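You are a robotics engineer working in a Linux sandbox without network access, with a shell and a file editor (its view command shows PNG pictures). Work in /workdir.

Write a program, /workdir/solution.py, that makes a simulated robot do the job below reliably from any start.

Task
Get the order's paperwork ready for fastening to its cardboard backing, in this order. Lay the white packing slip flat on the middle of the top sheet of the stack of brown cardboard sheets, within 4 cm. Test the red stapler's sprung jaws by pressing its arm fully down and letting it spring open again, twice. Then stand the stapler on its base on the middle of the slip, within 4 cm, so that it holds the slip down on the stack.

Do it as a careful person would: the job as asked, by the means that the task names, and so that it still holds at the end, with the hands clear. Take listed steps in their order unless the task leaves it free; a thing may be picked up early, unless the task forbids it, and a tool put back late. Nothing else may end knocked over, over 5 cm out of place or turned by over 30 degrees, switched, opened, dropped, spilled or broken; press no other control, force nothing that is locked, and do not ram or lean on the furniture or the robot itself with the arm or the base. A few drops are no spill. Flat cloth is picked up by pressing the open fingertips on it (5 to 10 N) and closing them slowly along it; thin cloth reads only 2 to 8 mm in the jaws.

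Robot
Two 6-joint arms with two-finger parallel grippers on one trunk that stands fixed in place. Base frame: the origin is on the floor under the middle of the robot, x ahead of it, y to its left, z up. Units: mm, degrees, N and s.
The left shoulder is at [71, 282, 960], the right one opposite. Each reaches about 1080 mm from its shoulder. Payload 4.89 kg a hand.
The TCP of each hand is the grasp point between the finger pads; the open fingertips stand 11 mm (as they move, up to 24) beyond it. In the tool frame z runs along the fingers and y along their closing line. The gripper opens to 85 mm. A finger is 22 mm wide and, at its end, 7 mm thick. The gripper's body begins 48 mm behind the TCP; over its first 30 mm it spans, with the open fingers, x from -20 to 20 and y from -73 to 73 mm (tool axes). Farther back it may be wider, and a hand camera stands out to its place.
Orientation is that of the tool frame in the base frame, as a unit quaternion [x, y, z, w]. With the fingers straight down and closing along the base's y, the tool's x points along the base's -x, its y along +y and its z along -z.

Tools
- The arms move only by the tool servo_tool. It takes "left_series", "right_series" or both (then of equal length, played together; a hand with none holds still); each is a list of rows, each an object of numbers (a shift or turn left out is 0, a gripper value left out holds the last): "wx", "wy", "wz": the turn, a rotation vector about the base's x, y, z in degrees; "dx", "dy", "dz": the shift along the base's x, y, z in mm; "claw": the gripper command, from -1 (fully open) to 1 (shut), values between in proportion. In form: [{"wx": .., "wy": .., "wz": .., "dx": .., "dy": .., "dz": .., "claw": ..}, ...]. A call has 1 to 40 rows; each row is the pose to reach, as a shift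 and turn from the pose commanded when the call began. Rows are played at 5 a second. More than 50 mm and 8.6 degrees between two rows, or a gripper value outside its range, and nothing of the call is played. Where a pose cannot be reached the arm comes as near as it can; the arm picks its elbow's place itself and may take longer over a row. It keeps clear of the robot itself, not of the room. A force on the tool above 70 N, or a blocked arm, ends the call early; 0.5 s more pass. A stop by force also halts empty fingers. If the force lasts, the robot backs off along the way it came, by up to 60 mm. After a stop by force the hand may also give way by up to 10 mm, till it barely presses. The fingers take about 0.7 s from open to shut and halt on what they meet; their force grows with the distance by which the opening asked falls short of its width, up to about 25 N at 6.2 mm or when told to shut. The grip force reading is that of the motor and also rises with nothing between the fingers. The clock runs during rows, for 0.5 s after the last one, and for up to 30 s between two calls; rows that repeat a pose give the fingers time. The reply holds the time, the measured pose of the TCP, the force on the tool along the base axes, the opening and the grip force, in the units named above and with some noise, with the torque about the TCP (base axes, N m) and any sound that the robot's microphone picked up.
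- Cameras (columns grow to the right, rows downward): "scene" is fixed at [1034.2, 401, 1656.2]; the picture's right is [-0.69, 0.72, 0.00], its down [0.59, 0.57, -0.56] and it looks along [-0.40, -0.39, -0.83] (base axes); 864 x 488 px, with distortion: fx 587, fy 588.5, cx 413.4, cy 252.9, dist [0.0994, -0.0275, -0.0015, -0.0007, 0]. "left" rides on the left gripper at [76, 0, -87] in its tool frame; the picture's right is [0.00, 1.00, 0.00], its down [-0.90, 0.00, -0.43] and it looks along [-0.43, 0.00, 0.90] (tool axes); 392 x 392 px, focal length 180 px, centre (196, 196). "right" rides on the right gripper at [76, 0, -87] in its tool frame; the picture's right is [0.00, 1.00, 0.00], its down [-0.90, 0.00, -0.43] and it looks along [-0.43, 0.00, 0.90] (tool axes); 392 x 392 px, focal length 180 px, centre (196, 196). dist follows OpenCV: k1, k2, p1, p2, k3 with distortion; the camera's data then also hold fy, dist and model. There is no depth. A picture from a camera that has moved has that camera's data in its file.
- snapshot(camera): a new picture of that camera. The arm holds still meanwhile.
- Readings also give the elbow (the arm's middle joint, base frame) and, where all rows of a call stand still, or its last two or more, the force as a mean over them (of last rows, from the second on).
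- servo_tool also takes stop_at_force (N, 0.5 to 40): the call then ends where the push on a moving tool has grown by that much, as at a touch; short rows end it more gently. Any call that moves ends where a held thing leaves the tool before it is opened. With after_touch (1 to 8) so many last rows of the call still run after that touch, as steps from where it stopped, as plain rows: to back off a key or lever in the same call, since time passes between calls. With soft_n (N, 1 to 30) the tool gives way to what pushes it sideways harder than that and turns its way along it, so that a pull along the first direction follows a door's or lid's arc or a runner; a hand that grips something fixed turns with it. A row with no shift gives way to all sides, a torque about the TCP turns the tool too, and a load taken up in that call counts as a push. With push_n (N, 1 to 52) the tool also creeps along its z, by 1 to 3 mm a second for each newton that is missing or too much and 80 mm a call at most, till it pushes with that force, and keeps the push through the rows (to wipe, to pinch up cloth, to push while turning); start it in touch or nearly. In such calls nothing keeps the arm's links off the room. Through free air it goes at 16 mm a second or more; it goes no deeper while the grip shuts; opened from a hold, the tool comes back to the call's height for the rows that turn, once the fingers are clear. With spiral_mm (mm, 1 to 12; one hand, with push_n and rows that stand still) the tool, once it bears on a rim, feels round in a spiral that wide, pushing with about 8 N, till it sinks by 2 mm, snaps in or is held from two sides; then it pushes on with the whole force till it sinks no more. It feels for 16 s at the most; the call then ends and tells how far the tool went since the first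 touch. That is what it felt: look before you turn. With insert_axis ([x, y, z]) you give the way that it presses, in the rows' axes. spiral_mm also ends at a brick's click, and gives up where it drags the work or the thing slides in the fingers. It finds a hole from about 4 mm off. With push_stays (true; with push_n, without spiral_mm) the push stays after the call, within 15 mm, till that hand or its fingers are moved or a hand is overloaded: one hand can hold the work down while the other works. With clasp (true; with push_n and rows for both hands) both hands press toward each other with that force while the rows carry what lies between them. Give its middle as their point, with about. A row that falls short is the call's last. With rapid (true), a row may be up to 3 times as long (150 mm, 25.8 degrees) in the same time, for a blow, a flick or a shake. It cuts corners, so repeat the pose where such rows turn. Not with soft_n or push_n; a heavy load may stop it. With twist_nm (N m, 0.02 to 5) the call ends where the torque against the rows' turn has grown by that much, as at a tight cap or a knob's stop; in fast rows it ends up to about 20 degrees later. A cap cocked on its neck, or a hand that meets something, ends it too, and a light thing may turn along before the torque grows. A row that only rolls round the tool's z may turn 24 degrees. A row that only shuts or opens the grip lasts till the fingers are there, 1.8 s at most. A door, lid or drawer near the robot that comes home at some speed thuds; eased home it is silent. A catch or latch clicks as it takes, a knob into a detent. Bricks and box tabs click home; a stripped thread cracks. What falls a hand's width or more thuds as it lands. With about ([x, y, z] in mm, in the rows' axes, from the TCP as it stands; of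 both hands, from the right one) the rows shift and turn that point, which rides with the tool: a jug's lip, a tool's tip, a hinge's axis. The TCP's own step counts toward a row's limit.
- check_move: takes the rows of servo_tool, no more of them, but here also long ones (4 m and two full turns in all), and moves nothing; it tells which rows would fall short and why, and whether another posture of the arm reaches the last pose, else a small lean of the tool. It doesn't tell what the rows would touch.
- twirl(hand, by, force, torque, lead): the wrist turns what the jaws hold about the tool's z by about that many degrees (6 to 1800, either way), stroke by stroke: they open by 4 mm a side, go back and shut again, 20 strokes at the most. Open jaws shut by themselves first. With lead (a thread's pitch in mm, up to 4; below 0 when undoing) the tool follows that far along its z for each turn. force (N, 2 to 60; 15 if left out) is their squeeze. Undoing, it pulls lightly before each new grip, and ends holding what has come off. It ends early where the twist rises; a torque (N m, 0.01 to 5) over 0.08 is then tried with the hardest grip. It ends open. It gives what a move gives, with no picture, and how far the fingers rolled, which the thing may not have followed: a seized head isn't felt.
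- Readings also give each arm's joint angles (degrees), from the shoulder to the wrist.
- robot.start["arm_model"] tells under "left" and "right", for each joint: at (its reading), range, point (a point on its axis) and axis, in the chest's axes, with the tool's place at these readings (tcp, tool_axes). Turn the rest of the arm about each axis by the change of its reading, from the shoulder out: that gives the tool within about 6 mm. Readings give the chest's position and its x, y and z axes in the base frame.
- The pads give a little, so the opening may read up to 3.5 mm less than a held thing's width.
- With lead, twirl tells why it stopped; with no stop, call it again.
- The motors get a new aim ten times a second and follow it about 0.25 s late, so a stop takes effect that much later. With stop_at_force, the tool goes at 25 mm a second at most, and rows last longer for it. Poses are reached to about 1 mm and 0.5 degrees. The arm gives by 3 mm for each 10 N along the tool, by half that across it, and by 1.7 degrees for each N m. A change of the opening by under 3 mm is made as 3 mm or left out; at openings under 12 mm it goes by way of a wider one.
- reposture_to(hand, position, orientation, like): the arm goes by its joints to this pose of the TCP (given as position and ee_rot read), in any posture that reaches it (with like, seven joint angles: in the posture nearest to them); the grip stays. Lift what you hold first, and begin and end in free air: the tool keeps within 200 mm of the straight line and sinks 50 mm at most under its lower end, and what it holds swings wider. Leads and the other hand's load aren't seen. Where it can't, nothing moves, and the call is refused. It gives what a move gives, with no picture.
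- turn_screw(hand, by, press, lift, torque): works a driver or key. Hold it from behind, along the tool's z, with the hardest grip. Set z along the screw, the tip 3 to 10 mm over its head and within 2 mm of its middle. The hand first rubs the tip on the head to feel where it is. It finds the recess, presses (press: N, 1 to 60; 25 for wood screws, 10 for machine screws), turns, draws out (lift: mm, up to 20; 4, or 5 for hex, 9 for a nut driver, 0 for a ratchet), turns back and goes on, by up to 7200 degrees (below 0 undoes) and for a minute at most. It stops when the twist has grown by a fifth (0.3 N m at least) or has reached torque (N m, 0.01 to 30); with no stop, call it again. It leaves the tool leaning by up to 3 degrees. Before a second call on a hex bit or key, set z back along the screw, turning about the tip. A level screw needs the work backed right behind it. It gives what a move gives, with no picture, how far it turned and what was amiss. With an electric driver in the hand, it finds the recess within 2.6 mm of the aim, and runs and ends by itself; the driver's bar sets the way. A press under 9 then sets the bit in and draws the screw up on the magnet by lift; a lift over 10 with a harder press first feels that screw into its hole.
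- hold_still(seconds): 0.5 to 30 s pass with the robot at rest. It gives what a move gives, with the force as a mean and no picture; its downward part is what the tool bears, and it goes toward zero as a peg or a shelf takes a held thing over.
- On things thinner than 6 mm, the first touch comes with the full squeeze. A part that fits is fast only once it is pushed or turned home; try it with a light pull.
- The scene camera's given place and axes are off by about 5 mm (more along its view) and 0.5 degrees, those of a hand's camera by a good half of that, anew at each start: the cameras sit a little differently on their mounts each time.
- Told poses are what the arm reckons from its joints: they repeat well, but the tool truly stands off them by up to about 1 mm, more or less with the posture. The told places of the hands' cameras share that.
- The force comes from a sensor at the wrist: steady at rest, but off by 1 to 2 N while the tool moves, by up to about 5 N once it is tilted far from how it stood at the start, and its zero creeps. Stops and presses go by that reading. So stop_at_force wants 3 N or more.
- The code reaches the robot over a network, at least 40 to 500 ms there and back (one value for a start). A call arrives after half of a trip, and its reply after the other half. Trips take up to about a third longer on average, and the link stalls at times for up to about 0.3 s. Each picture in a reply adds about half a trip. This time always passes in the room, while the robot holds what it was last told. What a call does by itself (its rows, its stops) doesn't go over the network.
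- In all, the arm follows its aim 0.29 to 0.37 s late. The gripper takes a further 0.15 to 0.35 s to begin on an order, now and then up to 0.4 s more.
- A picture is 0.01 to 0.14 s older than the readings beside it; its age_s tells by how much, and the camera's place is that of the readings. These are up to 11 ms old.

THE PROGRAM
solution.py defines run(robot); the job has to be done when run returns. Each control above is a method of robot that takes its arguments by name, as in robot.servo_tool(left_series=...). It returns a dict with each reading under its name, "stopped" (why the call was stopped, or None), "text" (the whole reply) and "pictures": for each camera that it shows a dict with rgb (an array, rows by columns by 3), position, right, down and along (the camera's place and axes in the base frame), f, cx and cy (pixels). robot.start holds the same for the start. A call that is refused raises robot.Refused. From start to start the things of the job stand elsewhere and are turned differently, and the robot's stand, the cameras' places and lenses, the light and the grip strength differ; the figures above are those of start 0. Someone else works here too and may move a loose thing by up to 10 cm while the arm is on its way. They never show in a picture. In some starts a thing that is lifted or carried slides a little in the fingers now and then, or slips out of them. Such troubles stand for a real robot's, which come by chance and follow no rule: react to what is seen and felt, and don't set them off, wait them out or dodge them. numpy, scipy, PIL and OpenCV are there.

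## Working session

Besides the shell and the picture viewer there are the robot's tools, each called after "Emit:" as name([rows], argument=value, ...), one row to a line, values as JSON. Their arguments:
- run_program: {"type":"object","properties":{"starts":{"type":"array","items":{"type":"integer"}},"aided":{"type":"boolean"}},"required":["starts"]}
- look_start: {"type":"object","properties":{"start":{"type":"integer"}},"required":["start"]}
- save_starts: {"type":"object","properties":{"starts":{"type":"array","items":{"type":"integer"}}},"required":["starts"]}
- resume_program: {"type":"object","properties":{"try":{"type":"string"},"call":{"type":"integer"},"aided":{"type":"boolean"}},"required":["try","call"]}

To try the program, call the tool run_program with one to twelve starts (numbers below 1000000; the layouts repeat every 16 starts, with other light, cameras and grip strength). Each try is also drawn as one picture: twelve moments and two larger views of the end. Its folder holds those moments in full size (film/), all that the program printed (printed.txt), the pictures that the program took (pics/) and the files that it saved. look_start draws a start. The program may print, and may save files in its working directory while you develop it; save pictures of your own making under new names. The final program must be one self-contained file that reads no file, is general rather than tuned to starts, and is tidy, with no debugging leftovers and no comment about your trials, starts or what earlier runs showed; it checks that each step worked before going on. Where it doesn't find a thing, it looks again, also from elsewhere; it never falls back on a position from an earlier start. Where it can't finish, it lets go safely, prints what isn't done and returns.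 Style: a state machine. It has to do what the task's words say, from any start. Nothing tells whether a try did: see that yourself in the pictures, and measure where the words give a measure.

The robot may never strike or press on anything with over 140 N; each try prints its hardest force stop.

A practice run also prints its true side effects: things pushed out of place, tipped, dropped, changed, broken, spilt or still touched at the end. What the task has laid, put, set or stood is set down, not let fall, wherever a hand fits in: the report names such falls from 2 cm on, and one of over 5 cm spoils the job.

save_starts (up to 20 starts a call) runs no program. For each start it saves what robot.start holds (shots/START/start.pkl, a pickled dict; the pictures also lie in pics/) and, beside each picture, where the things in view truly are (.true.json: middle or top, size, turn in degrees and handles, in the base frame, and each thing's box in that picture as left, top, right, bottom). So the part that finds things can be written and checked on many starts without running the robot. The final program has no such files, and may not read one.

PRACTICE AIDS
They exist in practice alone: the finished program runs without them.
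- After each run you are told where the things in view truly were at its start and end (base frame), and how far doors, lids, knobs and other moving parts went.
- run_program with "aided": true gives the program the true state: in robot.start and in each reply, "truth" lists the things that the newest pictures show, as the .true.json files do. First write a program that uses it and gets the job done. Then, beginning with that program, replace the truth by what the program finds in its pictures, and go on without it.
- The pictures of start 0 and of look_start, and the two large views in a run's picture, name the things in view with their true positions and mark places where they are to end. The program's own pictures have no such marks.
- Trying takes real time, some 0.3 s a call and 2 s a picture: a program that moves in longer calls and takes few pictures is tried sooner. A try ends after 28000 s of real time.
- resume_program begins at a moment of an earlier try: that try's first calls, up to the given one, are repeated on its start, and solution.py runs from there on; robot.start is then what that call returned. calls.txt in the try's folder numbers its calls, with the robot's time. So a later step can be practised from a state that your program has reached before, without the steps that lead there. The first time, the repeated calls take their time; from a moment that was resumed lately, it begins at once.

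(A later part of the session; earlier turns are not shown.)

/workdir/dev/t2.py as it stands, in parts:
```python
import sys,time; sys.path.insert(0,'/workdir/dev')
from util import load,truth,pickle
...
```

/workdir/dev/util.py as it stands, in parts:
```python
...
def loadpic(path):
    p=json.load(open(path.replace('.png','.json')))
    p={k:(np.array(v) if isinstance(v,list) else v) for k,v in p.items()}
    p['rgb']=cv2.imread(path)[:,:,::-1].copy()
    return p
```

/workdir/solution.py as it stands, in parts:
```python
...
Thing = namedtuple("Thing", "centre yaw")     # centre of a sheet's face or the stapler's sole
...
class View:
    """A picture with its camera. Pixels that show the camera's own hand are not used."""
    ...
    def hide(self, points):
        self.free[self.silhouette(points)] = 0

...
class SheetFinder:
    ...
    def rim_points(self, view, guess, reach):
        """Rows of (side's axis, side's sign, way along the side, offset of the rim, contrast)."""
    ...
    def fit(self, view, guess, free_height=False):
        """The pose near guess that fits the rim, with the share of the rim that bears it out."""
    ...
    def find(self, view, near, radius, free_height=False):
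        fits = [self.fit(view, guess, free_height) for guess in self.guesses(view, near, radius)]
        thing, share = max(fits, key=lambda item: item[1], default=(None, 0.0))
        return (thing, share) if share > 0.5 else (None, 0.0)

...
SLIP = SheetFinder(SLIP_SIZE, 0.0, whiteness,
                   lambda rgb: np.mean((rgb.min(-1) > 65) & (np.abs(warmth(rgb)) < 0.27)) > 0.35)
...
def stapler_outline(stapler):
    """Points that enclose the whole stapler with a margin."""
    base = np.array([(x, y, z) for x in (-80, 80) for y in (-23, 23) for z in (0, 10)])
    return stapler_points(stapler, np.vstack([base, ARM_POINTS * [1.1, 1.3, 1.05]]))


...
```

```bash
cd /workdir && cat dev/p3_job.py
```

```text
# ---------------------------------------------------------------- the job

TRAVEL_HEIGHT = 170.0       # of the TCP over the table on long ways
OVERHANG = 43.0             # of the slip over the table's edge when it is taken
BITE = 3.0                  # the TCP's way in from the slip's rim when it is held
DRAG_OPENING = 38.0
STAPLER_OPENING = 62.0
STAPLER_GRIP_HEIGHT = 47.0
PRESS_POINT = np.array([44.0, 0.0, 56.5])       # on the stapler's arm, from the middle of its sole
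GOOD_ENOUGH = 24.0          # off the middle, of the 40 that are allowed
MAX_SETBACKS = 12
MAX_STEPS = 80

SlipPlan = namedtuple("SlipPlan", "hand place tilt")


class Job:
    """The state machine. Each state is a method that returns the next state."""

    def __init__(self, robot):
        self.rig = Rig(robot)
        self.hands = [Hand(self.rig, name) for name in ("left", "right")]
        self.table = None           # height of the table's top
        self.slip = self.stack = self.stapler = self.edge = None
        self.blobs = []             # recent sightings of the stapler
        self.plan = None            # how the slip is to be taken
        self.holder = None          # the hand that has a thing in its fingers
        self.held = None            # the stapler and the hand's pose as it was taken
        self.laid = self.stood = False
        self.presses = self.setbacks = 0

    def run(self):
        state = self.survey
        for _ in range(MAX_STEPS):
            print(f"{self.rig.readings['time']:6.1f} s  {state.__name__}")
            try:
                state = state()
            except Setback as setback:
                print("setback:", setback)
                self.setbacks += 1
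                state = self.recover
            if state is None or self.setbacks > MAX_SETBACKS:
                break
        if state is not None:
            self.give_up()

    # ------------------------------------------------------------ getting about

    def set_table(self, height):
        self.table = height
        for hand in self.hands:
            hand.floor = height + 75
        self.stack = self.stack and Thing(at_height(self.stack.centre, height + STACK_HEIGHT), self.stack.yaw)
        self.slip = self.slip and Thing(self.resting(self.slip.centre), self.slip.yaw)

    def resting(self, point):
        """The place on the table or the stack where something at point rests."""
        on_stack = self.stack is not None and outside(self.stack, STACK_SIZE, point) < 0
        return at_height(point, self.table + STACK_HEIGHT * on_stack)

    def other(self, hand):
        return self.hands[hand is self.hands[0]]

    def route(self, hand, poses):
        return hand.route(poses, -np.inf if self.table is None else self.table + TRAVEL_HEIGHT)

    def travel(self, hand, pose, opening=None):
        way = self.route(hand, [pose])
        if way is None:
            raise Setback(f"no clear way for the {hand.name} hand")
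        hand.go(*way, opening=opening)

    def park(self, hand):
        if np.linalg.norm(hand.pose.position - hand.home.position) > 20:
            self.travel(hand, hand.home, opening=85)

    def look_down(self, point, yaw=None, height=200.0):
        """A picture from over a place, by whichever hand gets there."""
        for hand in sorted(self.hands, key=lambda h: gap(h.arm.points[0], point)):
            self.park(self.other(hand))
            bearing = hand.bearing(point)
            for lean, facing in ((0, bearing if yaw is None else yaw), (0, bearing), (20, bearing), (35, bearing)):
                axes = turn(heading(facing - 90), lean) @ upright(facing)
                way = self.route(hand, [Pose(point - axes @ [-50, 0, height], axes)])
                if way:
                    hand.go(*way, opening=85)
                    return hand.view()
        return None

    def views(self, near=None):
        """Pictures from one place after another, for as long as the caller needs more."""
        yield self.rig.view("scene")
        for hand in self.hands:
            self.park(hand)
        yield self.rig.view("scene")
        level = self.hands[0].home.position[2] - 300 if self.table is None else self.table
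        places = [(x, y, level) for x in (450, 700, 900) for y in (250, 0, -250)]
        if near is not None:
            places = [near] + sorted(places, key=lambda place: gap(place, near))
        for place in places:
            view = self.look_down(np.array(place, float), height=240)
            if view is not None:
                yield view

    # ------------------------------------------------------------ finding things

    def middle(self, view, z):
        """Middle and radius of the part of the work area that a picture shows."""
        if view.camera == "scene":
            return np.array([680.0, 0.0, z]), 560
        return view.on_plane(view.middle - [0, 60], z)[0], 350

    def spot_slip(self, view, anywhere=False):
        """Updates the slip's place from a picture; returns whether it shows the slip."""
        if self.stapler is not None:
            view.hide(stapler_outline(self.stapler))
        slip = self.slip and SLIP.follow(view, self.slip)
        if slip is None and anywhere:
            slip = SLIP.find(view, *self.middle(view, self.table + STACK_HEIGHT / 2))[0]
        if slip is None:
            return False
        z = self.resting(slip.centre)[2]
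        slip = Thing(view.on_plane(view.project(slip.centre)[0], z)[0], slip.yaw)
        self.slip = SLIP.fit(view, slip)[0] or slip
        return True

    def spot_stack(self, view, anywhere=False):
        stack = self.stack and STACK.follow(view, self.stack)
        if stack is None and anywhere:
            stack = STACK.find(view, *self.middle(view, self.table + STACK_HEIGHT))[0]
        self.stack = stack or self.stack
        return stack is not None

    def spot_stapler(self, view):
        fits = []
        for blob in red_blobs(view, self.table):
            if self.resting(blob.guess.centre)[2] > self.table:
                centre = view.on_plane(view.project(blob.guess.centre + 48 * UP)[0], self.table + 48 + STACK_HEIGHT)[0]
                blob = blob._replace(guess=Thing(centre - 48 * UP, blob.guess.yaw))
            stapler, misfit, margin = fit_stapler([blob])
            earlier = [old for old in self.blobs if gap(old.guess.centre, blob.guess.centre) < 30
                       and abs(wrap(old.guess.yaw - blob.guess.yaw, 180)) < 12][-2:]
            if earlier:
                stapler, _, margin = fit_stapler(earlier + [blob])
            size = np.ptp(blob.extent[::len(COMPASS) // 2]) + np.hypot(*np.ptp(view.project(stapler_points(stapler))[0], axis=0))
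            size = np.hypot(*np.ptp(view.project(stapler_points(stapler))[0], axis=0))
            print("   # stapler", view.camera, stapler.centre.round(1), round(stapler.yaw, 1), "misfit", round(misfit, 2), "size", round(size), "margin", round(margin, 1), "whole", blob.whole.mean().round(2))
            if misfit < 0.8 + 0.012 * size and blob.whole.mean() > 0.5:
                fits.append((misfit, stapler, earlier + [blob]))
        if fits:
            _, self.stapler, self.blobs = min(fits, key=lambda fit: fit[0])
        return bool(fits)

    def seek(self, name, spot, last):
        """Looks for a thing till it is found, also from elsewhere."""
        if not any(spot(view) for view in self.views(last and last.centre)):
            self.setbacks += 4
            raise Setback(f"the {name} is nowhere to be seen")

    def seek_slip(self):
        self.seek("slip", lambda view: self.spot_slip(view, True), self.slip)

    def seek_stack(self):
        self.seek("stack", lambda view: self.spot_stack(view, True), self.stack)

    def seek_stapler(self):
        self.seek("stapler", self.spot_stapler, self.stapler)

    def gauge_table(self, view):
        """The table's height, from how large the slip looks."""
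        top = self.hands[0].arm.points[0][2]
        fits = [SLIP.find(view, *self.middle(view, top - below), True) for below in (320, 240, 160, 80)]
        slip = max(fits, key=lambda fit: fit[1])[0]
        if slip is not None:
            self.slip = slip
            self.set_table(slip.centre[2])
        return slip is not None

    # ------------------------------------------------------------ states: the slip

    def survey(self):
        if self.table is None:
            self.seek("slip", self.gauge_table, None)
        self.seek_stack()
        view = self.look_down(self.slip.centre, height=170)
        slip = view and SLIP.find(view, self.slip.centre, 130, True)[0]
        if slip is None:
            self.table = None
            raise Setback("the slip was not seen from close by")
        self.slip = slip
        self.set_table(slip.centre[2])
        self.edge = find_edge(view, self.slip, self.stack)
        self.seek_stack()
        self.spot_stapler(self.rig.view("scene"))
        return self.plan_slip

    def slip_poses(self, hand, slip, tilt):
        """The hand's poses for taking a slip by the end that lies behind it, and for laying it."""
        ahead = heading(slip.yaw)
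        side = 1 if hand.name == "left" else -1

        def pose(thing, way, height, angle):
            along = turn(np.cross(UP, ahead), angle) @ ahead
            rim = thing.centre - ahead * SLIP_SIZE[0] / 2
            return Pose(rim + way * ahead + height * UP, tool_axes(along, side * UP))

        free = SLIP_SIZE[0] - BITE
        way, height = SLIP_SIZE[0] - free * np.cos(np.radians(tilt)), free * np.sin(np.radians(tilt))
        steep = max(tilt, 42)
        return {"over": pose(slip, -24, 110, tilt), "before": pose(slip, -24, 7, tilt),
                "grip": pose(slip, BITE, 7, tilt),
                "lifted": pose(slip, way, height + STACK_HEIGHT + 7, tilt),
                "hover": pose(self.stack, way, height + 7, tilt),
                "resting": pose(self.stack, way, height - 1, tilt),
                "lower": pose(self.stack, 8, 44, (tilt + steep) / 2),
                "low": pose(self.stack, 2, 35, steep),
                "out": pose(self.stack, -34, 31, steep), "away": pose(self.stack, -40, 110, steep)}

    def plan_slip(self):
        """Chooses a place on the table's edge where a hand can take the slip by its faces."""
        def spot_edge(view):
            self.edge = find_edge(view, self.slip, self.stack)
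            return self.edge is not None

        if self.edge is None:
            self.seek("table's edge", spot_edge, self.slip)
        inward = self.edge.inward
        depth = (self.slip.centre - self.edge.point) @ inward
        foot = at_height(self.slip.centre + inward * (SLIP_SIZE[0] / 2 - OVERHANG - depth), self.table)
        along = np.cross(UP, inward)
        along *= np.sign(along @ foot)      # away from the trunk
        options = sorted(itertools.product((28, 34, 42), range(0, 321, 40)), key=lambda o: 30 * o[0] + o[1])
        for hand in sorted(self.hands, key=lambda h: gap(h.arm.points[0], foot + self.stack.centre)):
            self.park(self.other(hand))
            for tilt, way in options:
                place = Thing(foot + along * way, yaw_of(inward))
                poses = self.slip_poses(hand, place, tilt)
                spare = shifted(poses["before"], -12 * inward - 12 * along - 4 * UP)
                start = Pose(place.centre + 150 * UP, upright(place.yaw))
                if self.route(hand, [start, poses["over"], spare, *list(poses.values())[1:]]):
                    self.plan = SlipPlan(hand, place, tilt)
                    print("   # plan", hand.name, tilt, way, place.centre.round(), "edge", depth.round(1), round(yaw_of(inward), 1))
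                    return self.slide_slip
        raise Setback("no hand can take the slip at the table's edge")

    def drag(self, hand, goal, ahead=0.0):
        """One stroke of two fingertips on the slip toward goal; returns whether it was made."""
        slip = self.slip
        facing = slip.yaw + 180 * (abs(wrap(slip.yaw - yaw_of(self.edge.inward))) > 90)
        slip = Thing(slip.centre, facing)
        goal = Thing(at_height(goal.centre, slip.centre[2]), facing + wrap(goal.yaw - facing, 180))
        start = Pose(slip.centre + ahead * heading(facing) + fingertip(DRAG_OPENING) * UP, upright(facing))
        self.travel(hand, shifted(start, 22 * UP), opening=DRAG_OPENING)
        height = hand.touch_down(start.position[2], 14)
        if slip.centre[2] == self.table and clearance(slip, SLIP_SIZE, self.stack, STACK_SIZE) > 0:
            self.set_table(height - fingertip(DRAG_OPENING))
        seen = SLIP.fit(hand.view(), Thing(self.slip.centre, facing))[0]
        print("   # touch", round(height - fingertip(DRAG_OPENING), 1), seen and (seen.centre - slip.centre).round(1))
        made = seen is not None and gap(seen.centre, slip.centre) < 10
        if made:
            hand.play([hand.pose], settle=3, push_n=4.5)
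            slip = Thing(seen.centre, seen.yaw)
            goal = Thing(at_height(goal.centre, slip.centre[2]), goal.yaw)
            hand.play([carried(hand.pose, slip, goal)], step=6, turn_step=2.5, push_n=4.5)
            self.slip = goal
        hand.go(shifted(hand.pose, 12 * UP))
        return made

    def look_at_slip(self, hand):
        """Lifts the hand to where it sees the whole slip, and finds it; returns the picture."""
        for height in (110, 220):
            facing = yaw_of(self.edge.inward)
            self.travel(hand, Pose(self.slip.centre + heading(facing) * 45 + height * UP, upright(facing)))
            view = hand.view()
            if self.spot_slip(view):
                return view
        self.seek_slip()
        return None

    def slide_slip(self):
        """Slides the slip till its end stands out over the table's edge."""
        hand, place, _ = self.plan
        for _ in range(10):
            view = self.look_at_slip(hand)
            self.edge = view and find_edge(view, self.slip, self.stack, self.edge) or self.edge
            inward = self.edge.inward
            depth = (place.centre - self.edge.point) @ inward
            place = Thing(at_height(place.centre + inward * (SLIP_SIZE[0] / 2 - OVERHANG - depth), self.table),
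                          yaw_of(inward))
            miss = (place.centre - self.slip.centre) @ turn(UP, place.yaw)
            print("   # slide", self.slip.centre.round(1), round(self.slip.yaw, 1), miss.round(1), round(place.yaw, 1))
            if view and abs(miss[0]) < 7 and abs(miss[1]) < 14 and abs(wrap(place.yaw - self.slip.yaw, 180)) < 7:
                return self.take_slip
            way = place.centre - self.slip.centre
            way *= min(1.1, 130 / np.linalg.norm(way))
            self.drag(hand, Thing(self.slip.centre + way, place.yaw), ahead=20)
        raise Setback("the slip does not follow the fingertips")

    def take_slip(self):
        hand, _, tilt = self.plan
        facing = yaw_of(self.edge.inward)
        self.slip = Thing(self.slip.centre, facing + wrap(self.slip.yaw - facing, 180))
        poses = self.slip_poses(hand, self.slip, tilt)
        hand.go(Pose(self.slip.centre + 150 * UP, hand.pose.axes), poses["over"], opening=50)
        hand.go(poses["before"], step=20)
        if hand.feel(poses["grip"], 6, step=5):
            hand.go(poses["before"], poses["over"], step=20)
            raise Setback("the fingers met something at the table's edge")
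        hand.grip(0)
        print("   # wedge", hand.opening, hand.reading("ft_force"))
        if hand.opening < 3:        # the flat slip keeps slanted fingers apart
            hand.go(poses["before"], opening=50, step=10)
            hand.go(poses["over"])
            raise Setback("the slip is not between the fingers")
        self.holder = hand
        hand.go(poses["lifted"], step=10)
        print("   # lifted", hand.opening, hand.reading("finger_force"))
        return self.lay_slip

    def lay_slip(self):
        """Rests the slip's far end on the stack, eases the grip and lets the near end down."""
        hand, _, tilt = self.plan
        for _ in range(4):
            aim = self.stack
            poses = self.slip_poses(hand, self.slip, tilt)
            hand.go(poses["hover"], step=22)
            view = hand.view()
            seen = self.spot_stack(view) or self.spot_stack(self.rig.view("scene"), True)
            print("   # hover", hand.opening, seen, self.stack.centre.round(1), (self.stack.centre - aim.centre).round(1))
            if gap(aim.centre, self.stack.centre) < 6:
                break
        poses = self.slip_poses(hand, self.slip, tilt)
        hand.feel(poses["resting"], 4, step=3)
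        hand.grip(13)
        self.holder = None
        hand.go(poses["lower"], step=4, turn_step=2)
        hand.go(poses["low"], opening=20, step=3, turn_step=2)
        finger = hand.pose.axes[2] @ [0, -np.sign(hand.pose.axes[2, 1]) * 17, fingertip(20)]
        height = hand.touch_down(self.stack.centre[2] - finger, 7)
        print("   # lay touch", round(height + finger, 1))
        hand.go(shifted(hand.pose, 2 * UP), Pose(at_height(poses["out"].position, height + 2), hand.pose.axes), step=3)
        hand.go(poses["away"], step=25)
        self.slip = Thing(self.stack.centre, self.slip.yaw)
        return self.check_slip

    def check_slip(self):
        view = self.look_down(self.stack.centre, yaw_of(self.edge.inward))
        if not (view and self.spot_stack(view)):
            self.seek_stack()
        if not (view and self.spot_slip(view, True)):
            self.seek_slip()
        off = gap(self.slip.centre, self.stack.centre)
        print(f"the slip lies {off:.0f} mm from the middle of the stack")
        self.laid = off < GOOD_ENOUGH
        if self.laid:
            return self.test_stapler if self.presses < 2 else self.take_stapler
        return self.plan_slip

    # ------------------------------------------------------------ states: the stapler

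    def stapler_axes(self, stapler, max_roll):
        """Tool axes with the fingers closing across the stapler, the most upright first."""
        ahead, across = heading(stapler.yaw), heading(stapler.yaw + 90)
        options = []
        for hand, flip in itertools.product(self.hands, (0, 180)):
            outward = heading(hand.bearing(stapler.centre))
            pitch_sign, roll_sign = -np.sign(outward @ ahead), np.sign(outward @ across)
            twist = abs(wrap(stapler.yaw + flip - hand.bearing(stapler.centre)))
            for pitch, roll in itertools.product(range(0, 49, 8), range(0, max_roll + 1, 6)):
                axes = turn(across, pitch * pitch_sign) @ turn(ahead, roll * roll_sign) @ upright(stapler.yaw + flip)
                cost = pitch + 3 * roll + 0.15 * twist + 0.1 * gap(hand.arm.points[0], stapler.centre)
                options.append((cost, hand, axes, roll * roll_sign))
        return [option[1:] for option in sorted(options, key=lambda option: option[0])]

    def approach_stapler(self, plan):
        """Brings an open hand before the stapler, till a close look bears out the plan for it."""
        hand = None
        for _ in range(6):
            aim = self.stapler
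            hand, way, pose, extra = plan(aim)
            hand.go(*way, opening=STAPLER_OPENING)
            if not self.spot_stapler(hand.view()):
                self.withdraw(hand)
                self.seek_stapler()
            elif gap(aim.centre, self.stapler.centre) < 14 and abs(wrap(aim.yaw - self.stapler.yaw)) < 8:
                self.stapler = Thing(self.resting(self.stapler.centre), self.stapler.yaw)
                return hand, carried(pose, Thing(self.resting(aim.centre), aim.yaw), self.stapler), extra
        raise Setback("the stapler is not where it was, time and again")

    def first_way(self, stapler, options):
        """The first of (hand, pose, further poses, extra) that can be run, with the way there."""
        parked = None
        for hand, pose, further, extra in options:
            look = backed(Pose(stapler.centre + STAPLER_GRIP_HEIGHT * UP, pose.axes), 115)
            poses = [look, backed(pose, 40), shifted(pose, 10 * heading(hand.bearing(pose.position))), *further]
            if hand.arm.follows(hand.rig.robot.start[hand.name + "_joint angles"], poses, hand.floor):
                if parked is not self.other(hand):
                    parked = self.other(hand)
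                    self.park(parked)
                way = self.route(hand, poses)
                if way:
                    return hand, way, pose, extra
        raise Setback("no hand reaches the stapler")

    def plan_press(self, stapler):
        stapler = Thing(self.resting(stapler.centre), stapler.yaw)

        def options():
            for hand, axes, _ in self.stapler_axes(stapler, 30):
                pose = Pose(stapler_points(stapler, PRESS_POINT) - lowest_tip(axes), axes)
                yield hand, pose, [shifted(pose, -25 * UP), shifted(pose, 25 * UP)], None

        return self.first_way(stapler, options())

    def test_stapler(self):
        """Presses the arm to its stop and lets it spring open, till that is done twice."""
        self.seek_stapler()
        hand, pose, _ = self.approach_stapler(self.plan_press)
        print("   # press with", hand.name, pose.axes[:, 2].round(2))
        above = shifted(pose, 10 * UP)
        hand.go(backed(above, 30), opening=0, step=20, settle=1)
        while self.presses < 2:
            hand.feel(above, 6, step=5)
            hand.play([hand.pose], settle=2)
            rest = hand.upward_force
            top = hand.touch_down(pose.position[2], 7)
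            overlap = stapler_overlap(hand.view(), self.stapler)
            print("   # top", round(top - pose.position[2], 1), "overlap", round(overlap, 2))
            if overlap < 0.6:
                raise Setback("the stapler is not under the fingertips")
            self.press_arm(hand, top, rest)
            self.presses += 1
        hand.go(backed(above, 30), step=20)
        return self.take_stapler

    def press_arm(self, hand, top, rest):
        for stroke in (12, 4, 4, 4, 4, 4):
            before = hand.pose.position[2]
            stopped = hand.play([shifted(hand.pose, -stroke * UP)], step=3, settle=2, stop_at_force=22)
            print("   # down", round(top - hand.pose.position[2], 1), round(hand.upward_force - rest, 1), stopped)
            if stopped or (hand.upward_force - rest > 13 and before - hand.pose.position[2] < 1.2):
                break
        else:
            raise Setback("the stapler's arm came to no stop")
        travel = top - hand.pose.position[2]
        if travel < 7:
            self.blobs = []
            raise Setback("the stapler's arm hardly gave way")
        print(f"the stapler's arm went down by {travel:.0f} mm to its stop")
        for _ in range(2):
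            hand.play([Pose(at_height(hand.pose.position, top - 3), hand.pose.axes)], step=4, settle=2)
        print("   # up", round(top - hand.pose.position[2], 1), round(hand.upward_force - rest, 1))
        hand.go(Pose(at_height(hand.pose.position, top + 12), hand.pose.axes), step=4)

    def carry_poses(self, pose, stapler, roll, yaw):
        """The hand's poses from taking the stapler to standing it, turned to yaw, on the slip."""
        grip = pose.position
        level = Pose(grip, turn(heading(stapler.yaw), -roll) @ pose.axes)
        rise = (self.stack.centre[2] + 10 - stapler.centre[2]) * UP
        toward = at_height(self.slip.centre - stapler.centre, 0)
        toward *= min(0.5, 70 / max(np.linalg.norm(toward), 1))
        down = carried(level, stapler, Thing(self.slip.centre, yaw))
        return [shifted(pose, rise + 0.05 * toward), shifted(level, rise + toward), shifted(down, 10 * UP), down]

    def plan_grip(self, stapler):
        stapler = Thing(self.resting(stapler.centre), stapler.yaw)
        along_slip = wrap(self.slip.yaw - stapler.yaw, 180)

        def options():
            for hand, axes, roll in self.stapler_axes(stapler, 30):
                nearer = -np.sign(heading(hand.bearing(stapler.centre)) @ heading(stapler.yaw))
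                for way in (0, 15):
                    pose = Pose(stapler_points(stapler, np.array([way * nearer, 0, STAPLER_GRIP_HEIGHT])), axes)
                    if hand.arm.solve(pose, hand.arm.zero, hand.floor) is None and not hand.arm.follows(
                            hand.rig.robot.start[hand.name + "_joint angles"], [pose], hand.floor):
                        continue
                    for spin in (along_slip, along_slip - 180 * np.sign(along_slip), along_slip / 2, 0):
                        poses = self.carry_poses(pose, stapler, roll, stapler.yaw + spin)
                        yield hand, pose, poses + [backed(poses[-1], 115)], (roll, spin)

        return self.first_way(stapler, options())

    def take_stapler(self):
        hand, pose, (roll, spin) = self.approach_stapler(self.plan_grip)
        print("   # grip with", hand.name, pose.axes[:, 2].round(2), "roll", roll, "spin", round(spin))
        hand.go(backed(pose, 52), step=25)
        blocked = hand.feel(pose, 5, step=5)
        overlap = stapler_overlap(hand.view(), self.stapler)
        print("   # overlap", round(overlap, 2), blocked)
        if blocked or overlap < 0.6:
            raise Setback("the stapler is not between the fingers")
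        hand.grip(0)
        print("   # gripped", hand.opening, hand.reading("ft_force"))
        if not 24 < hand.opening < 44:
            hand.grip(STAPLER_OPENING)
            raise Setback("the fingers did not close on the stapler")
        self.holder, self.held = hand, (self.stapler, pose, roll, spin)
        return self.stand_stapler

    def stand_stapler(self):
        hand, (stapler, pose, roll, spin) = self.holder, self.held
        poses = self.carry_poses(pose, stapler, roll, stapler.yaw + spin)
        hand.go(poses[0], step=6)
        print("   # lifted", hand.opening, hand.reading("ft_force"))
        hand.go(*poses[1:3], step=20, turn_step=5)
        print("   # hover", hand.opening, hand.reading("ft_force"))
        self.stapler = Thing(self.slip.centre + 10 * UP, stapler.yaw + spin)
        aim = self.slip
        seen = self.spot_slip(hand.view())
        print("   # slip", seen, (self.slip.centre - aim.centre).round(1))
        height = hand.touch_down(poses[3].position[2], 8, force=4)
        print("   # down", round(height - poses[3].position[2], 1))
        hand.grip(STAPLER_OPENING)
        self.holder = None
        self.stapler, self.blobs = Thing(aim.centre, stapler.yaw + spin), []
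        hand.go(backed(hand.pose, 115), step=20)
        return self.check_all

    def check_all(self):
        view = self.look_down(self.stack.centre, yaw_of(self.edge.inward))
        if not (view and self.spot_stapler(view)):
            self.seek_stapler()
        if not (view and self.spot_slip(view, True)):
            self.seek_slip()
        if not (view and self.spot_stack(view)):
            self.seek_stack()
        slip_off, stapler_off = gap(self.slip.centre, self.stack.centre), gap(self.stapler.centre, self.slip.centre)
        print(f"slip {slip_off:.0f} mm from the middle of the stack, stapler {stapler_off:.0f} mm from the middle of the slip")
        if stapler_off > GOOD_ENOUGH:
            return self.take_stapler
        for hand in self.hands:
            self.park(hand)
        print("done")
        return None

    # ------------------------------------------------------------ states: setbacks

    def withdraw(self, hand):
        """Backs a low hand out along its fingers."""
        here = hand.pose
        if self.table is not None and here.position[2] < self.table + 130:
            hand.play([shifted(here, 8 * UP), shifted(backed(here, 60), 30 * UP)], step=15)

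    def recover(self):
        for hand in self.hands:
            self.withdraw(hand)
        self.holder = None
        if self.table is None or self.stack is None or self.edge is None:
            return self.survey
        if not self.laid:
            return self.check_slip
        self.seek_stapler()
        return self.test_stapler if self.presses < 2 else self.take_stapler

    def give_up(self):
        print("not done")


def run(robot):
    Job(robot).run()
```

```bash
cd /workdir && ls runs/ && ls runs/006_start0/pics | grep png | head -60 | tr '\n' ' '; echo; head -75 runs/006_start0/printed.txt | cut -c1-170; cat dev/util.py dev/mont.py
```

```text
002_start0
003_start0
004_start0
005_start14
006_start0
000_left.png 000_right.png 000_scene.png 001_scene.png 002_scene.png 008_left.png 009_scene.png 010_scene.png 023_left.png 028_left.png 036_left.png 041_left.png 048_left.png 058_left.png 060_left.png 073_left.png 074_scene.png 080_right.png 086_right.png 100_right.png 116_left.png 119_left.png 124_left.png 133_left.png 134_scene.png 137_left.png 141_left.png 145_left.png 152_left.png 155_left.png 159_left.png 163_left.png 170_left.png 173_left.png 176_left.png 181_left.png 187_left.png 190_left.png 194_left.png 198_left.png 205_left.png 208_left.png 211_left.png 216_left.png 222_left.png 225_left.png 229_left.png 233_left.png 240_left.png 243_left.png 246_left.png 250_left.png 257_left.png 260_left.png 263_left.png 268_left.png 274_left.png 277_left.png 280_left.png 285_left.png 
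   0.0 s  survey
   # stapler scene [924.2 -53.5 754.4] -64.4 misfit 0.35 size 100 margin 14.2 whole 1.0
   7.0 s  plan_slip
   # plan left 28 120 [473.  65. 755.] edge 98.2 45.3
   7.0 s  slide_slip
   # slide [438.7 195.8 755.5] 45.1 [ -66.8 -116.8    0. ] 44.7
   # touch 750.3 [ 0.  -0.9 -5.1]
   # slide [455.8 109.4 750.3] 44.5 [-19.4 -43.4   0. ] 45.1
   # touch 750.2 [ 0.3 -0.7 -0.1]
   # slide [467.9  75.8 750.2] 44.1 [ -3.5 -11.1   0. ] 45.0
  38.0 s  take_slip
   # wedge 9.9 [4.6, -1.1, 5.4]
   # lifted 0.3 16.3
  50.8 s  lay_slip
   # hover 0.3 True [746.7 167.8 760.2] [-5.4 -8.9  0. ]
   # hover 0.3 True [747.1 168.  760.2] [0.4 0.2 0. ]
   # lay touch 759.2
  68.8 s  check_slip
the slip lies 7 mm from the middle of the stack
  73.2 s  test_stapler
   # stapler scene [923.6 -56.  749.8] -64.3 misfit 0.25 size 99 margin 17.9 whole 1.0
   # stapler right [925.2 -62.5 752.8] -64.1 misfit 0.42 size 121 margin 32.1 whole 1.0
   # press with right [ 0.19  0.09 -0.98]
   # top -1.8 overlap 0.95
   # down 9.9 4.7 None
   # down 12.4 6.9 None
   # down 12.6 11.6 None
   # down 12.8 18.1 None
the stapler's arm went down by 13 mm to its stop
   # up 4.2 2.1
   # top -0.9 overlap 0.95
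   # down 9.4 5.7 None
   # down 13.1 6.5 None
   # down 13.7 10.6 None
   # down 13.9 16.6 None
the stapler's arm went down by 14 mm to its stop
   # up 4.4 2.8
 119.2 s  take_stapler
   # stapler left [922.  -61.3 751.9] -64.2 misfit 0.47 size 111 margin 22.7 whole 1.0
   # stapler left [1644.1 -210.4  750.2] 163.4 misfit 0.06 size 22 margin 2.4 whole 0.08
   # grip with left [ 0.18 -0.37 -0.91] roll 0.0 spin -72
   # overlap 0.95 False
   # gripped 35.6 [-1.3, 1.3, 1.0]
 136.6 s  stand_stapler
   # lifted 35.6 [-1.2, -0.1, -1.8]
   # hover 35.6 [-1.2, -0.4, -2.2]
   # slip True [13.8 20.9  0. ]
   # down 0.8
 148.8 s  check_all
   # stapler left [749.6 168.4 758.6] -135.0 misfit 0.47 size 99 margin 2.4 whole 1.0
slip 35 mm from the middle of the stack, stapler 33 mm from the middle of the slip
 153.6 s  take_stapler
   # stapler left [752.1 169.6 759.6] -135.3 misfit 0.44 size 113 margin 10.5 whole 1.0
   # grip with left [ 0.  0. -1.] roll 0.0 spin -1
   # overlap 0.95 False
   # gripped 35.3 [-0.7, 0.4, -0.1]
 164.2 s  stand_stapler
   # lifted 35.3 [-0.2, -0.3, -3.1]
   # hover 35.3 [-0.4, -0.1, -2.6]
   # slip True [-14.3 -25.6   0. ]
   # down 0.1
 172.9 s  check_all
   # stapler left [768.4 195.1 759.6] -135.2 misfit 0.4 size 76 margin 8.2 whole 1.0
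slip 6 mm from the middle of the stack, stapler 29 mm from the middle of the slip
 174.3 s  take_stapler
   # stapler left [768.3 195.  759.8] -135.3 misfit 0.42 size 114 margin 10.5 whole 1.0
   # grip with left [ 0.  0. -1.] roll 0.0 spin 0
   # overlap 0.96 False
   # gripped 35.3 [-0.2, -0.3, -0.3]
 182.2 s  stand_stapler
   # lifted 35.3 [-0.2, 0.1, -2.8]
   # hover 35.3 [-0.3, 0.6, -2.6]
   # slip True [-20.6 -22.5   0. ]
   # down 0.9
 190.3 s  check_all
import pickle, json, numpy as np, cv2
def load(s): return pickle.load(open(f'/workdir/shots/{s}/start.pkl','rb'))
def truth(s):
    T={}
    for c in ['scene','left','right']:
        for o in json.load(open(f'/workdir/shots/{s}/pics/000_{c}.true.json'))['things']:
            if o['name']=='cardboard sheet' and o['centre'][2]<755: continue
            T[o['name']]=o
    return T
def project(p,P):
    d=np.asarray(P,float)-np.asarray(p['position'])
    z=d@np.asarray(p['along']); x=d@np.asarray(p['right'])/z; y=d@np.asarray(p['down'])/z
    if p.get('dist') is not None:
        k1,k2,p1,p2,k3=p['dist']; r2=x*x+y*y; g=1+k1*r2+k2*r2**2+k3*r2**3
        x,y=x*g+2*p1*x*y+p2*(r2+2*x*x), y*g+p1*(r2+2*y*y)+2*p2*x*y
        z=np.where(r2>1.5,-1,z)
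    return np.stack([p['cx']+p['f']*x,p['cy']+p.get('fy',p['f'])*y],-1),z
def top(p,z,x0,x1,y0,y1,res):
    X,Y=np.meshgrid(np.arange(x0,x1,res),np.arange(y1,y0,-res))
    uv,d=project(p,np.stack([X,Y,np.full_like(X,z)],-1))
    uv[d<=0]=-9
    return cv2.remap(p['rgb'],uv[...,0].astype('f'),uv[...,1].astype('f'),cv2.INTER_LINEAR)
def loadpic(path):
    p=json.load(open(path.replace('.png','.json')))
    p={k:(np.array(v) if isinstance(v,list) else v) for k,v in p.items()}
    p['rgb']=cv2.imread(path)[:,:,::-1].copy()
    return p
import sys,cv2,numpy as np,glob,os
out=sys.argv[1]; H=int(sys.argv[2]); W=int(sys.argv[3]); fs=[f for a in sys.argv[4:] for f in sorted(glob.glob(a))]
rows=[[]];w=0
for f in fs:
    im=cv2.imread(f); im=cv2.resize(im,(int(im.shape[1]*H/im.shape[0]),H),interpolation=cv2.INTER_AREA if H<im.shape[0] else cv2.INTER_CUBIC)
    cv2.putText(im,f.split('/')[-3][:14]+'/'+os.path.basename(f)[:-4] if f.count('/')>1 else f,(3,12),0,.4,(0,255,255))
    if w+im.shape[1]>W: rows.append([]);w=0
    rows[-1].append(im);w+=im.shape[1]
rows=[np.hstack(r) for r in rows if r]; W=max(r.shape[1] for r in rows)
cv2.imwrite(out,np.vstack([np.pad(r,((0,0),(0,W-r.shape[1]),(0,0))) for r in rows]))
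```

```bash
cd /workdir && python3 dev/mont.py /tmp/m.png 392 1600 runs/006_start0/pics/{058,073,133,137,141,152,155,173}_left.png runs/006_start0/pics/134_scene.png; sed -n 125,142p runs/006_start0/calls.txt | cut -c1-150
```

```text
125 172.9 s servo_tool
126 173.0 s check_move
127 174.3 s servo_tool
128 174.3 s snapshot
129 174.5 s check_move
130 175.8 s servo_tool
131 175.9 s snapshot
132 177.3 s servo_tool
133 180.2 s servo_tool
134 180.3 s snapshot
135 182.2 s servo_tool
136 183.3 s servo_tool
137 184.4 s servo_tool
138 184.5 s snapshot
139 186.7 s servo_tool
140 188.4 s servo_tool
141 190.3 s servo_tool
142 190.4 s check_move
```

View /tmp/m.png

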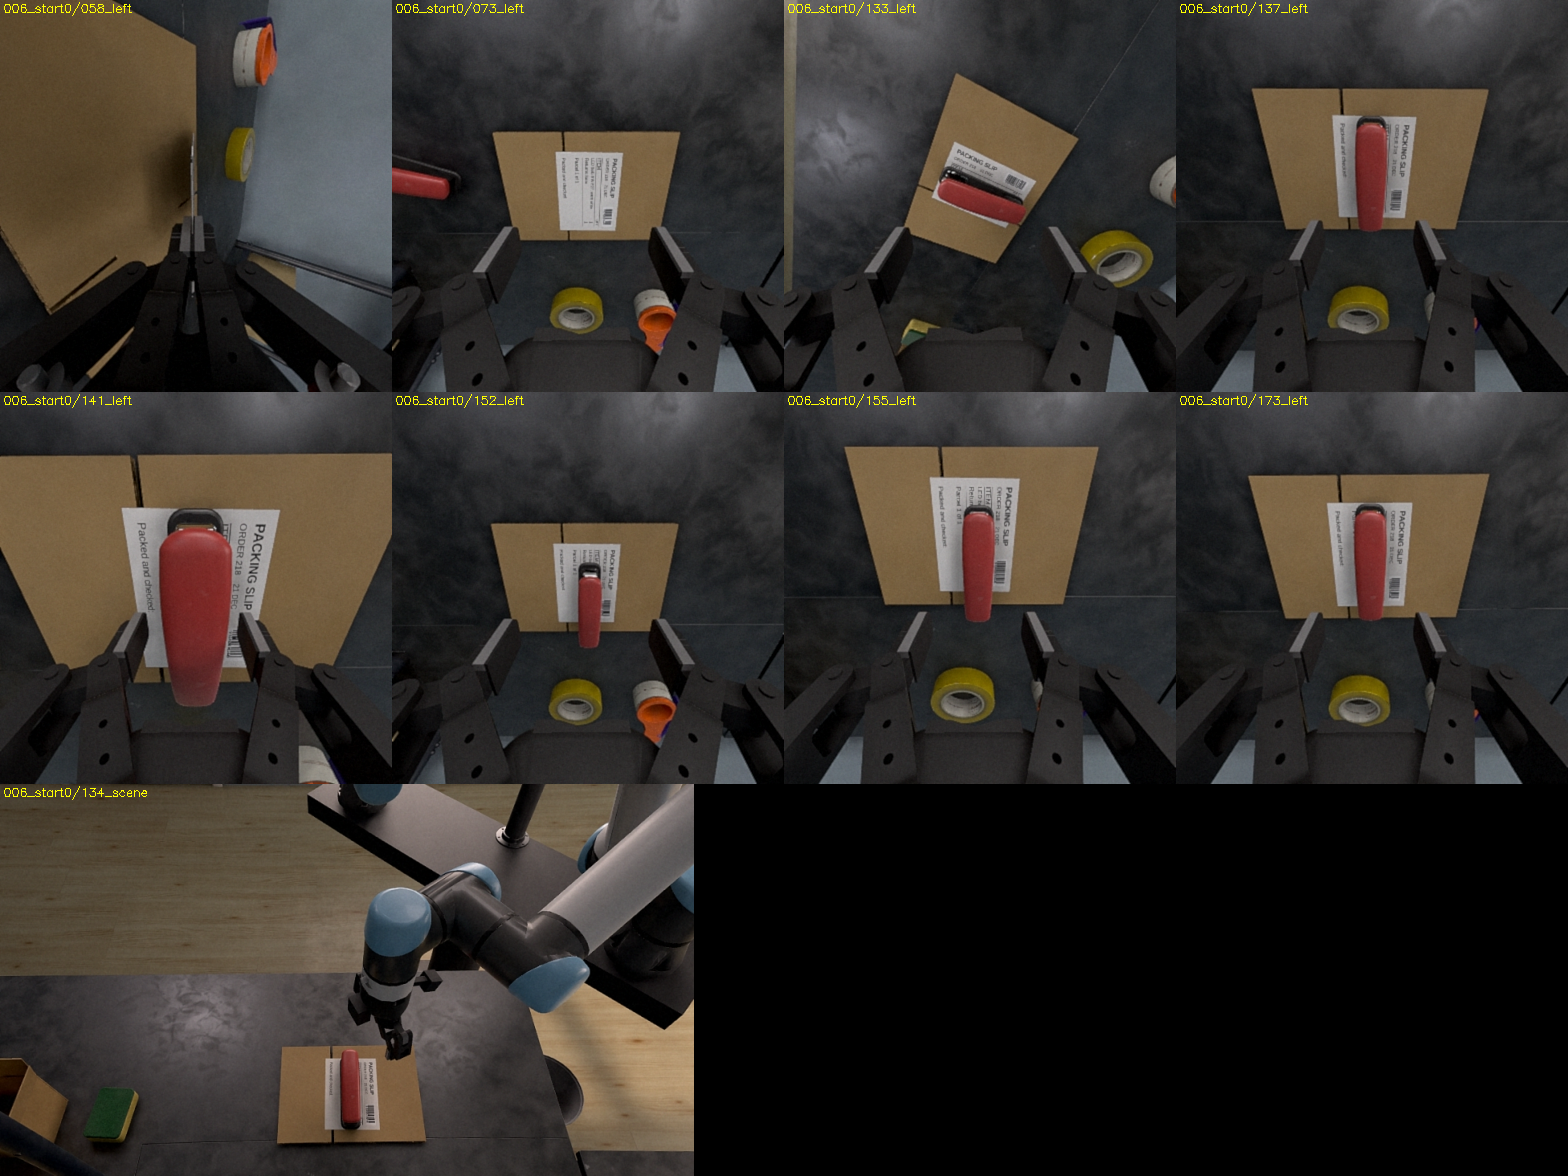

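```bash
cd /workdir && cat >> dev/util.py <<'EOF'

def reply_of(path, opening=85):
    from scipy.spatial.transform import Rotation
    p=loadpic(path); cam=path[:-4].split('_')[-1]
    r={'pictures':{cam:p}}
    if cam!='scene':
        C=np.array([p['right'],p['down'],p['along']]).T
        s,c=0.43,0.9028; n=np.hypot(s,c); s/=n;c/=n
        T=np.array([[0,1,0],[-c,0,-s],[-s,0,c]]).T
        A=C@T.T
        r[cam+'_position']=p['position']-A@np.array([76,0,-87.]); r[cam+'_ee_rot']=Rotation.from_matrix(A).as_quat(); r[cam+'_opening']=opening
    return r,cam
EOF
cat > dev/t3.py <<'EOF'
import sys; sys.path.insert(0,'/workdir/dev'); sys.path.insert(0,'/workdir')
from util import reply_of
from solution import *
np.set_printoptions(precision=1,suppress=True)
for f,op,st in [('124_left',35,None),('133_left',85,(749.6,168.4)),('134_scene',85,(749.6,168.4)),('137_left',62,(749.6,168.4)),('141_left',35,(749.6,168.4)),('145_left',35,(749.6,168.4)),('152_left',85,(768,195))]:
    v=View(*reply_of('runs/006_start0/pics/%s.png'%f,op))
    if st: v.hide(stapler_outline(Thing(np.array([*st,760]),-135)))
    g=Thing(np.array([750,170,760.]),45)
    print(f, SLIP.fit(v,g), '| find', SLIP.find(v,g.centre,150))
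    rp=SLIP.rim_points(v,g,14)
    for a in (0,1):
        for s in (1,-1):
            m=(rp[:,0]==a)&(rp[:,1]==s)
            print('   ',a,s,rp[m,3].round(0),(rp[m,4]>.08).sum())
EOF
python3 dev/t3.py | cut -c1-220; python3 dev/mont.py /tmp/m.png 392 1600 runs/006_start0/pics/{116,119,124,145,163}_left.png
```

```text
124_left (None, 0.0) | find (None, 0.0)
    0 1 [4. 4. 4. 5. 5. 6. 6. 6. 6. 6. 6. 6. 6. 6. 6.] 15
    0 -1 [-13.  13.   4.  -2.   6.  10.  -5.] 0
    1 1 [7. 7. 6. 6. 6. 6. 6. 6. 6. 6. 5. 5. 5.] 13
    1 -1 [-4. -4. -4. -4. -4. -4. -3. -3. -3. -3. -3. -3. -3. -3.] 14
133_left (Thing(centre=array([748.8, 173.4, 760. ]), yaw=np.float64(43.94525258791374)), np.float64(0.3799126637554585)) | find (None, 0.0)
    0 1 [3. 3. 3.] 3
    0 -1 [-1. -1. -1.] 3
    1 1 [4. 4. 4. 4. 4. 4. 4. 4. 3. 3. 3. 3. 3. 3. 3. 3. 3. 3. 2. 2. 2. 2. 2.] 23
    1 -1 [] 0
134_scene (Thing(centre=array([751.2, 181. , 760. ]), yaw=np.float64(43.89345064170034)), np.float64(0.759825327510917)) | find (Thing(centre=array([751.2, 181. , 760. ]), yaw=np.float64(43.89593163842924)), np.float64(0
    0 1 [7. 7. 7. 9. 9. 9.] 6
    0 -1 [ -8.  -8.  -9. -10. -10.] 5
    1 1 [8. 8. 8. 8. 8. 7. 7. 7. 7. 7. 7. 7. 7. 7. 6. 6. 6. 6. 6. 6. 6. 6. 6.] 23
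    1 -1 [-9. -9. -9. -9. -8. -8. -8. -8. -8. -7. -7. -7. -7. -7. -7. -7. -7. -7.
 -6. -6. -6. -6. -6.] 23
137_left (Thing(centre=array([751.8, 173.2, 760. ]), yaw=np.float64(43.993982446200064)), np.float64(0.7205240174672489)) | find (Thing(centre=array([751.7, 173.1, 760. ]), yaw=np.float64(44.00680333625941)), np.float64(
    0 1 [5. 5. 5. 5.] 4
    0 -1 [-2. -2. -2. -4. -4.] 5
    1 1 [3. 3. 3. 3. 3. 3. 2. 2. 2. 2. 2. 2. 2. 2. 2. 1. 1. 1. 1. 1. 1. 1.] 22
    1 -1 [-1. -1. -1. -1. -1. -1. -1. -1. -0. -1. -0. -0.  0.  0.  0.  0.  0.  0.
  1.  1.  1.  1.] 22
141_left (None, 0.0) | find (None, 0.0)
    0 1 [] 0
    0 -1 [-3. -3.] 2
    1 1 [4. 4. 4. 4.] 4
    1 -1 [-2.] 1
145_left (None, 0.0) | find (None, 0.0)
    0 1 [] 0
    0 -1 [-4. -3.] 2
    1 1 [2. 2. 1. 1. 1. 1. 1. 1. 1. 1. 1. 1. 1. 1. 1. 1. 0.] 17
    1 -1 [] 0
152_left (Thing(centre=array([752.2, 171.6, 760. ]), yaw=np.float64(44.51686775731124)), np.float64(0.8646288209606987)) | find (Thing(centre=array([752.2, 171.6, 760. ]), yaw=np.float64(44.52179030212015)), np.float64(0
    0 1 [5. 5. 5. 6.] 4
    0 -1 [-2. -2. -2. -2. -2. -2. -3. -2. -2. -3. -3. -3. -3. -3. -3.] 15
    1 1 [ 1.  1.  1.  1.  1.  1.  1.  1.  1.  1.  0.  1.  1.  0.  0.  0.  0.  0.
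 -0. -0. -0.] 21
    1 -1 [0. 0. 1. 1. 1. 1. 1. 1. 1. 1. 1. 1. 1. 1. 2. 2. 2. 2. 2. 2. 2. 2. 2.] 23
```

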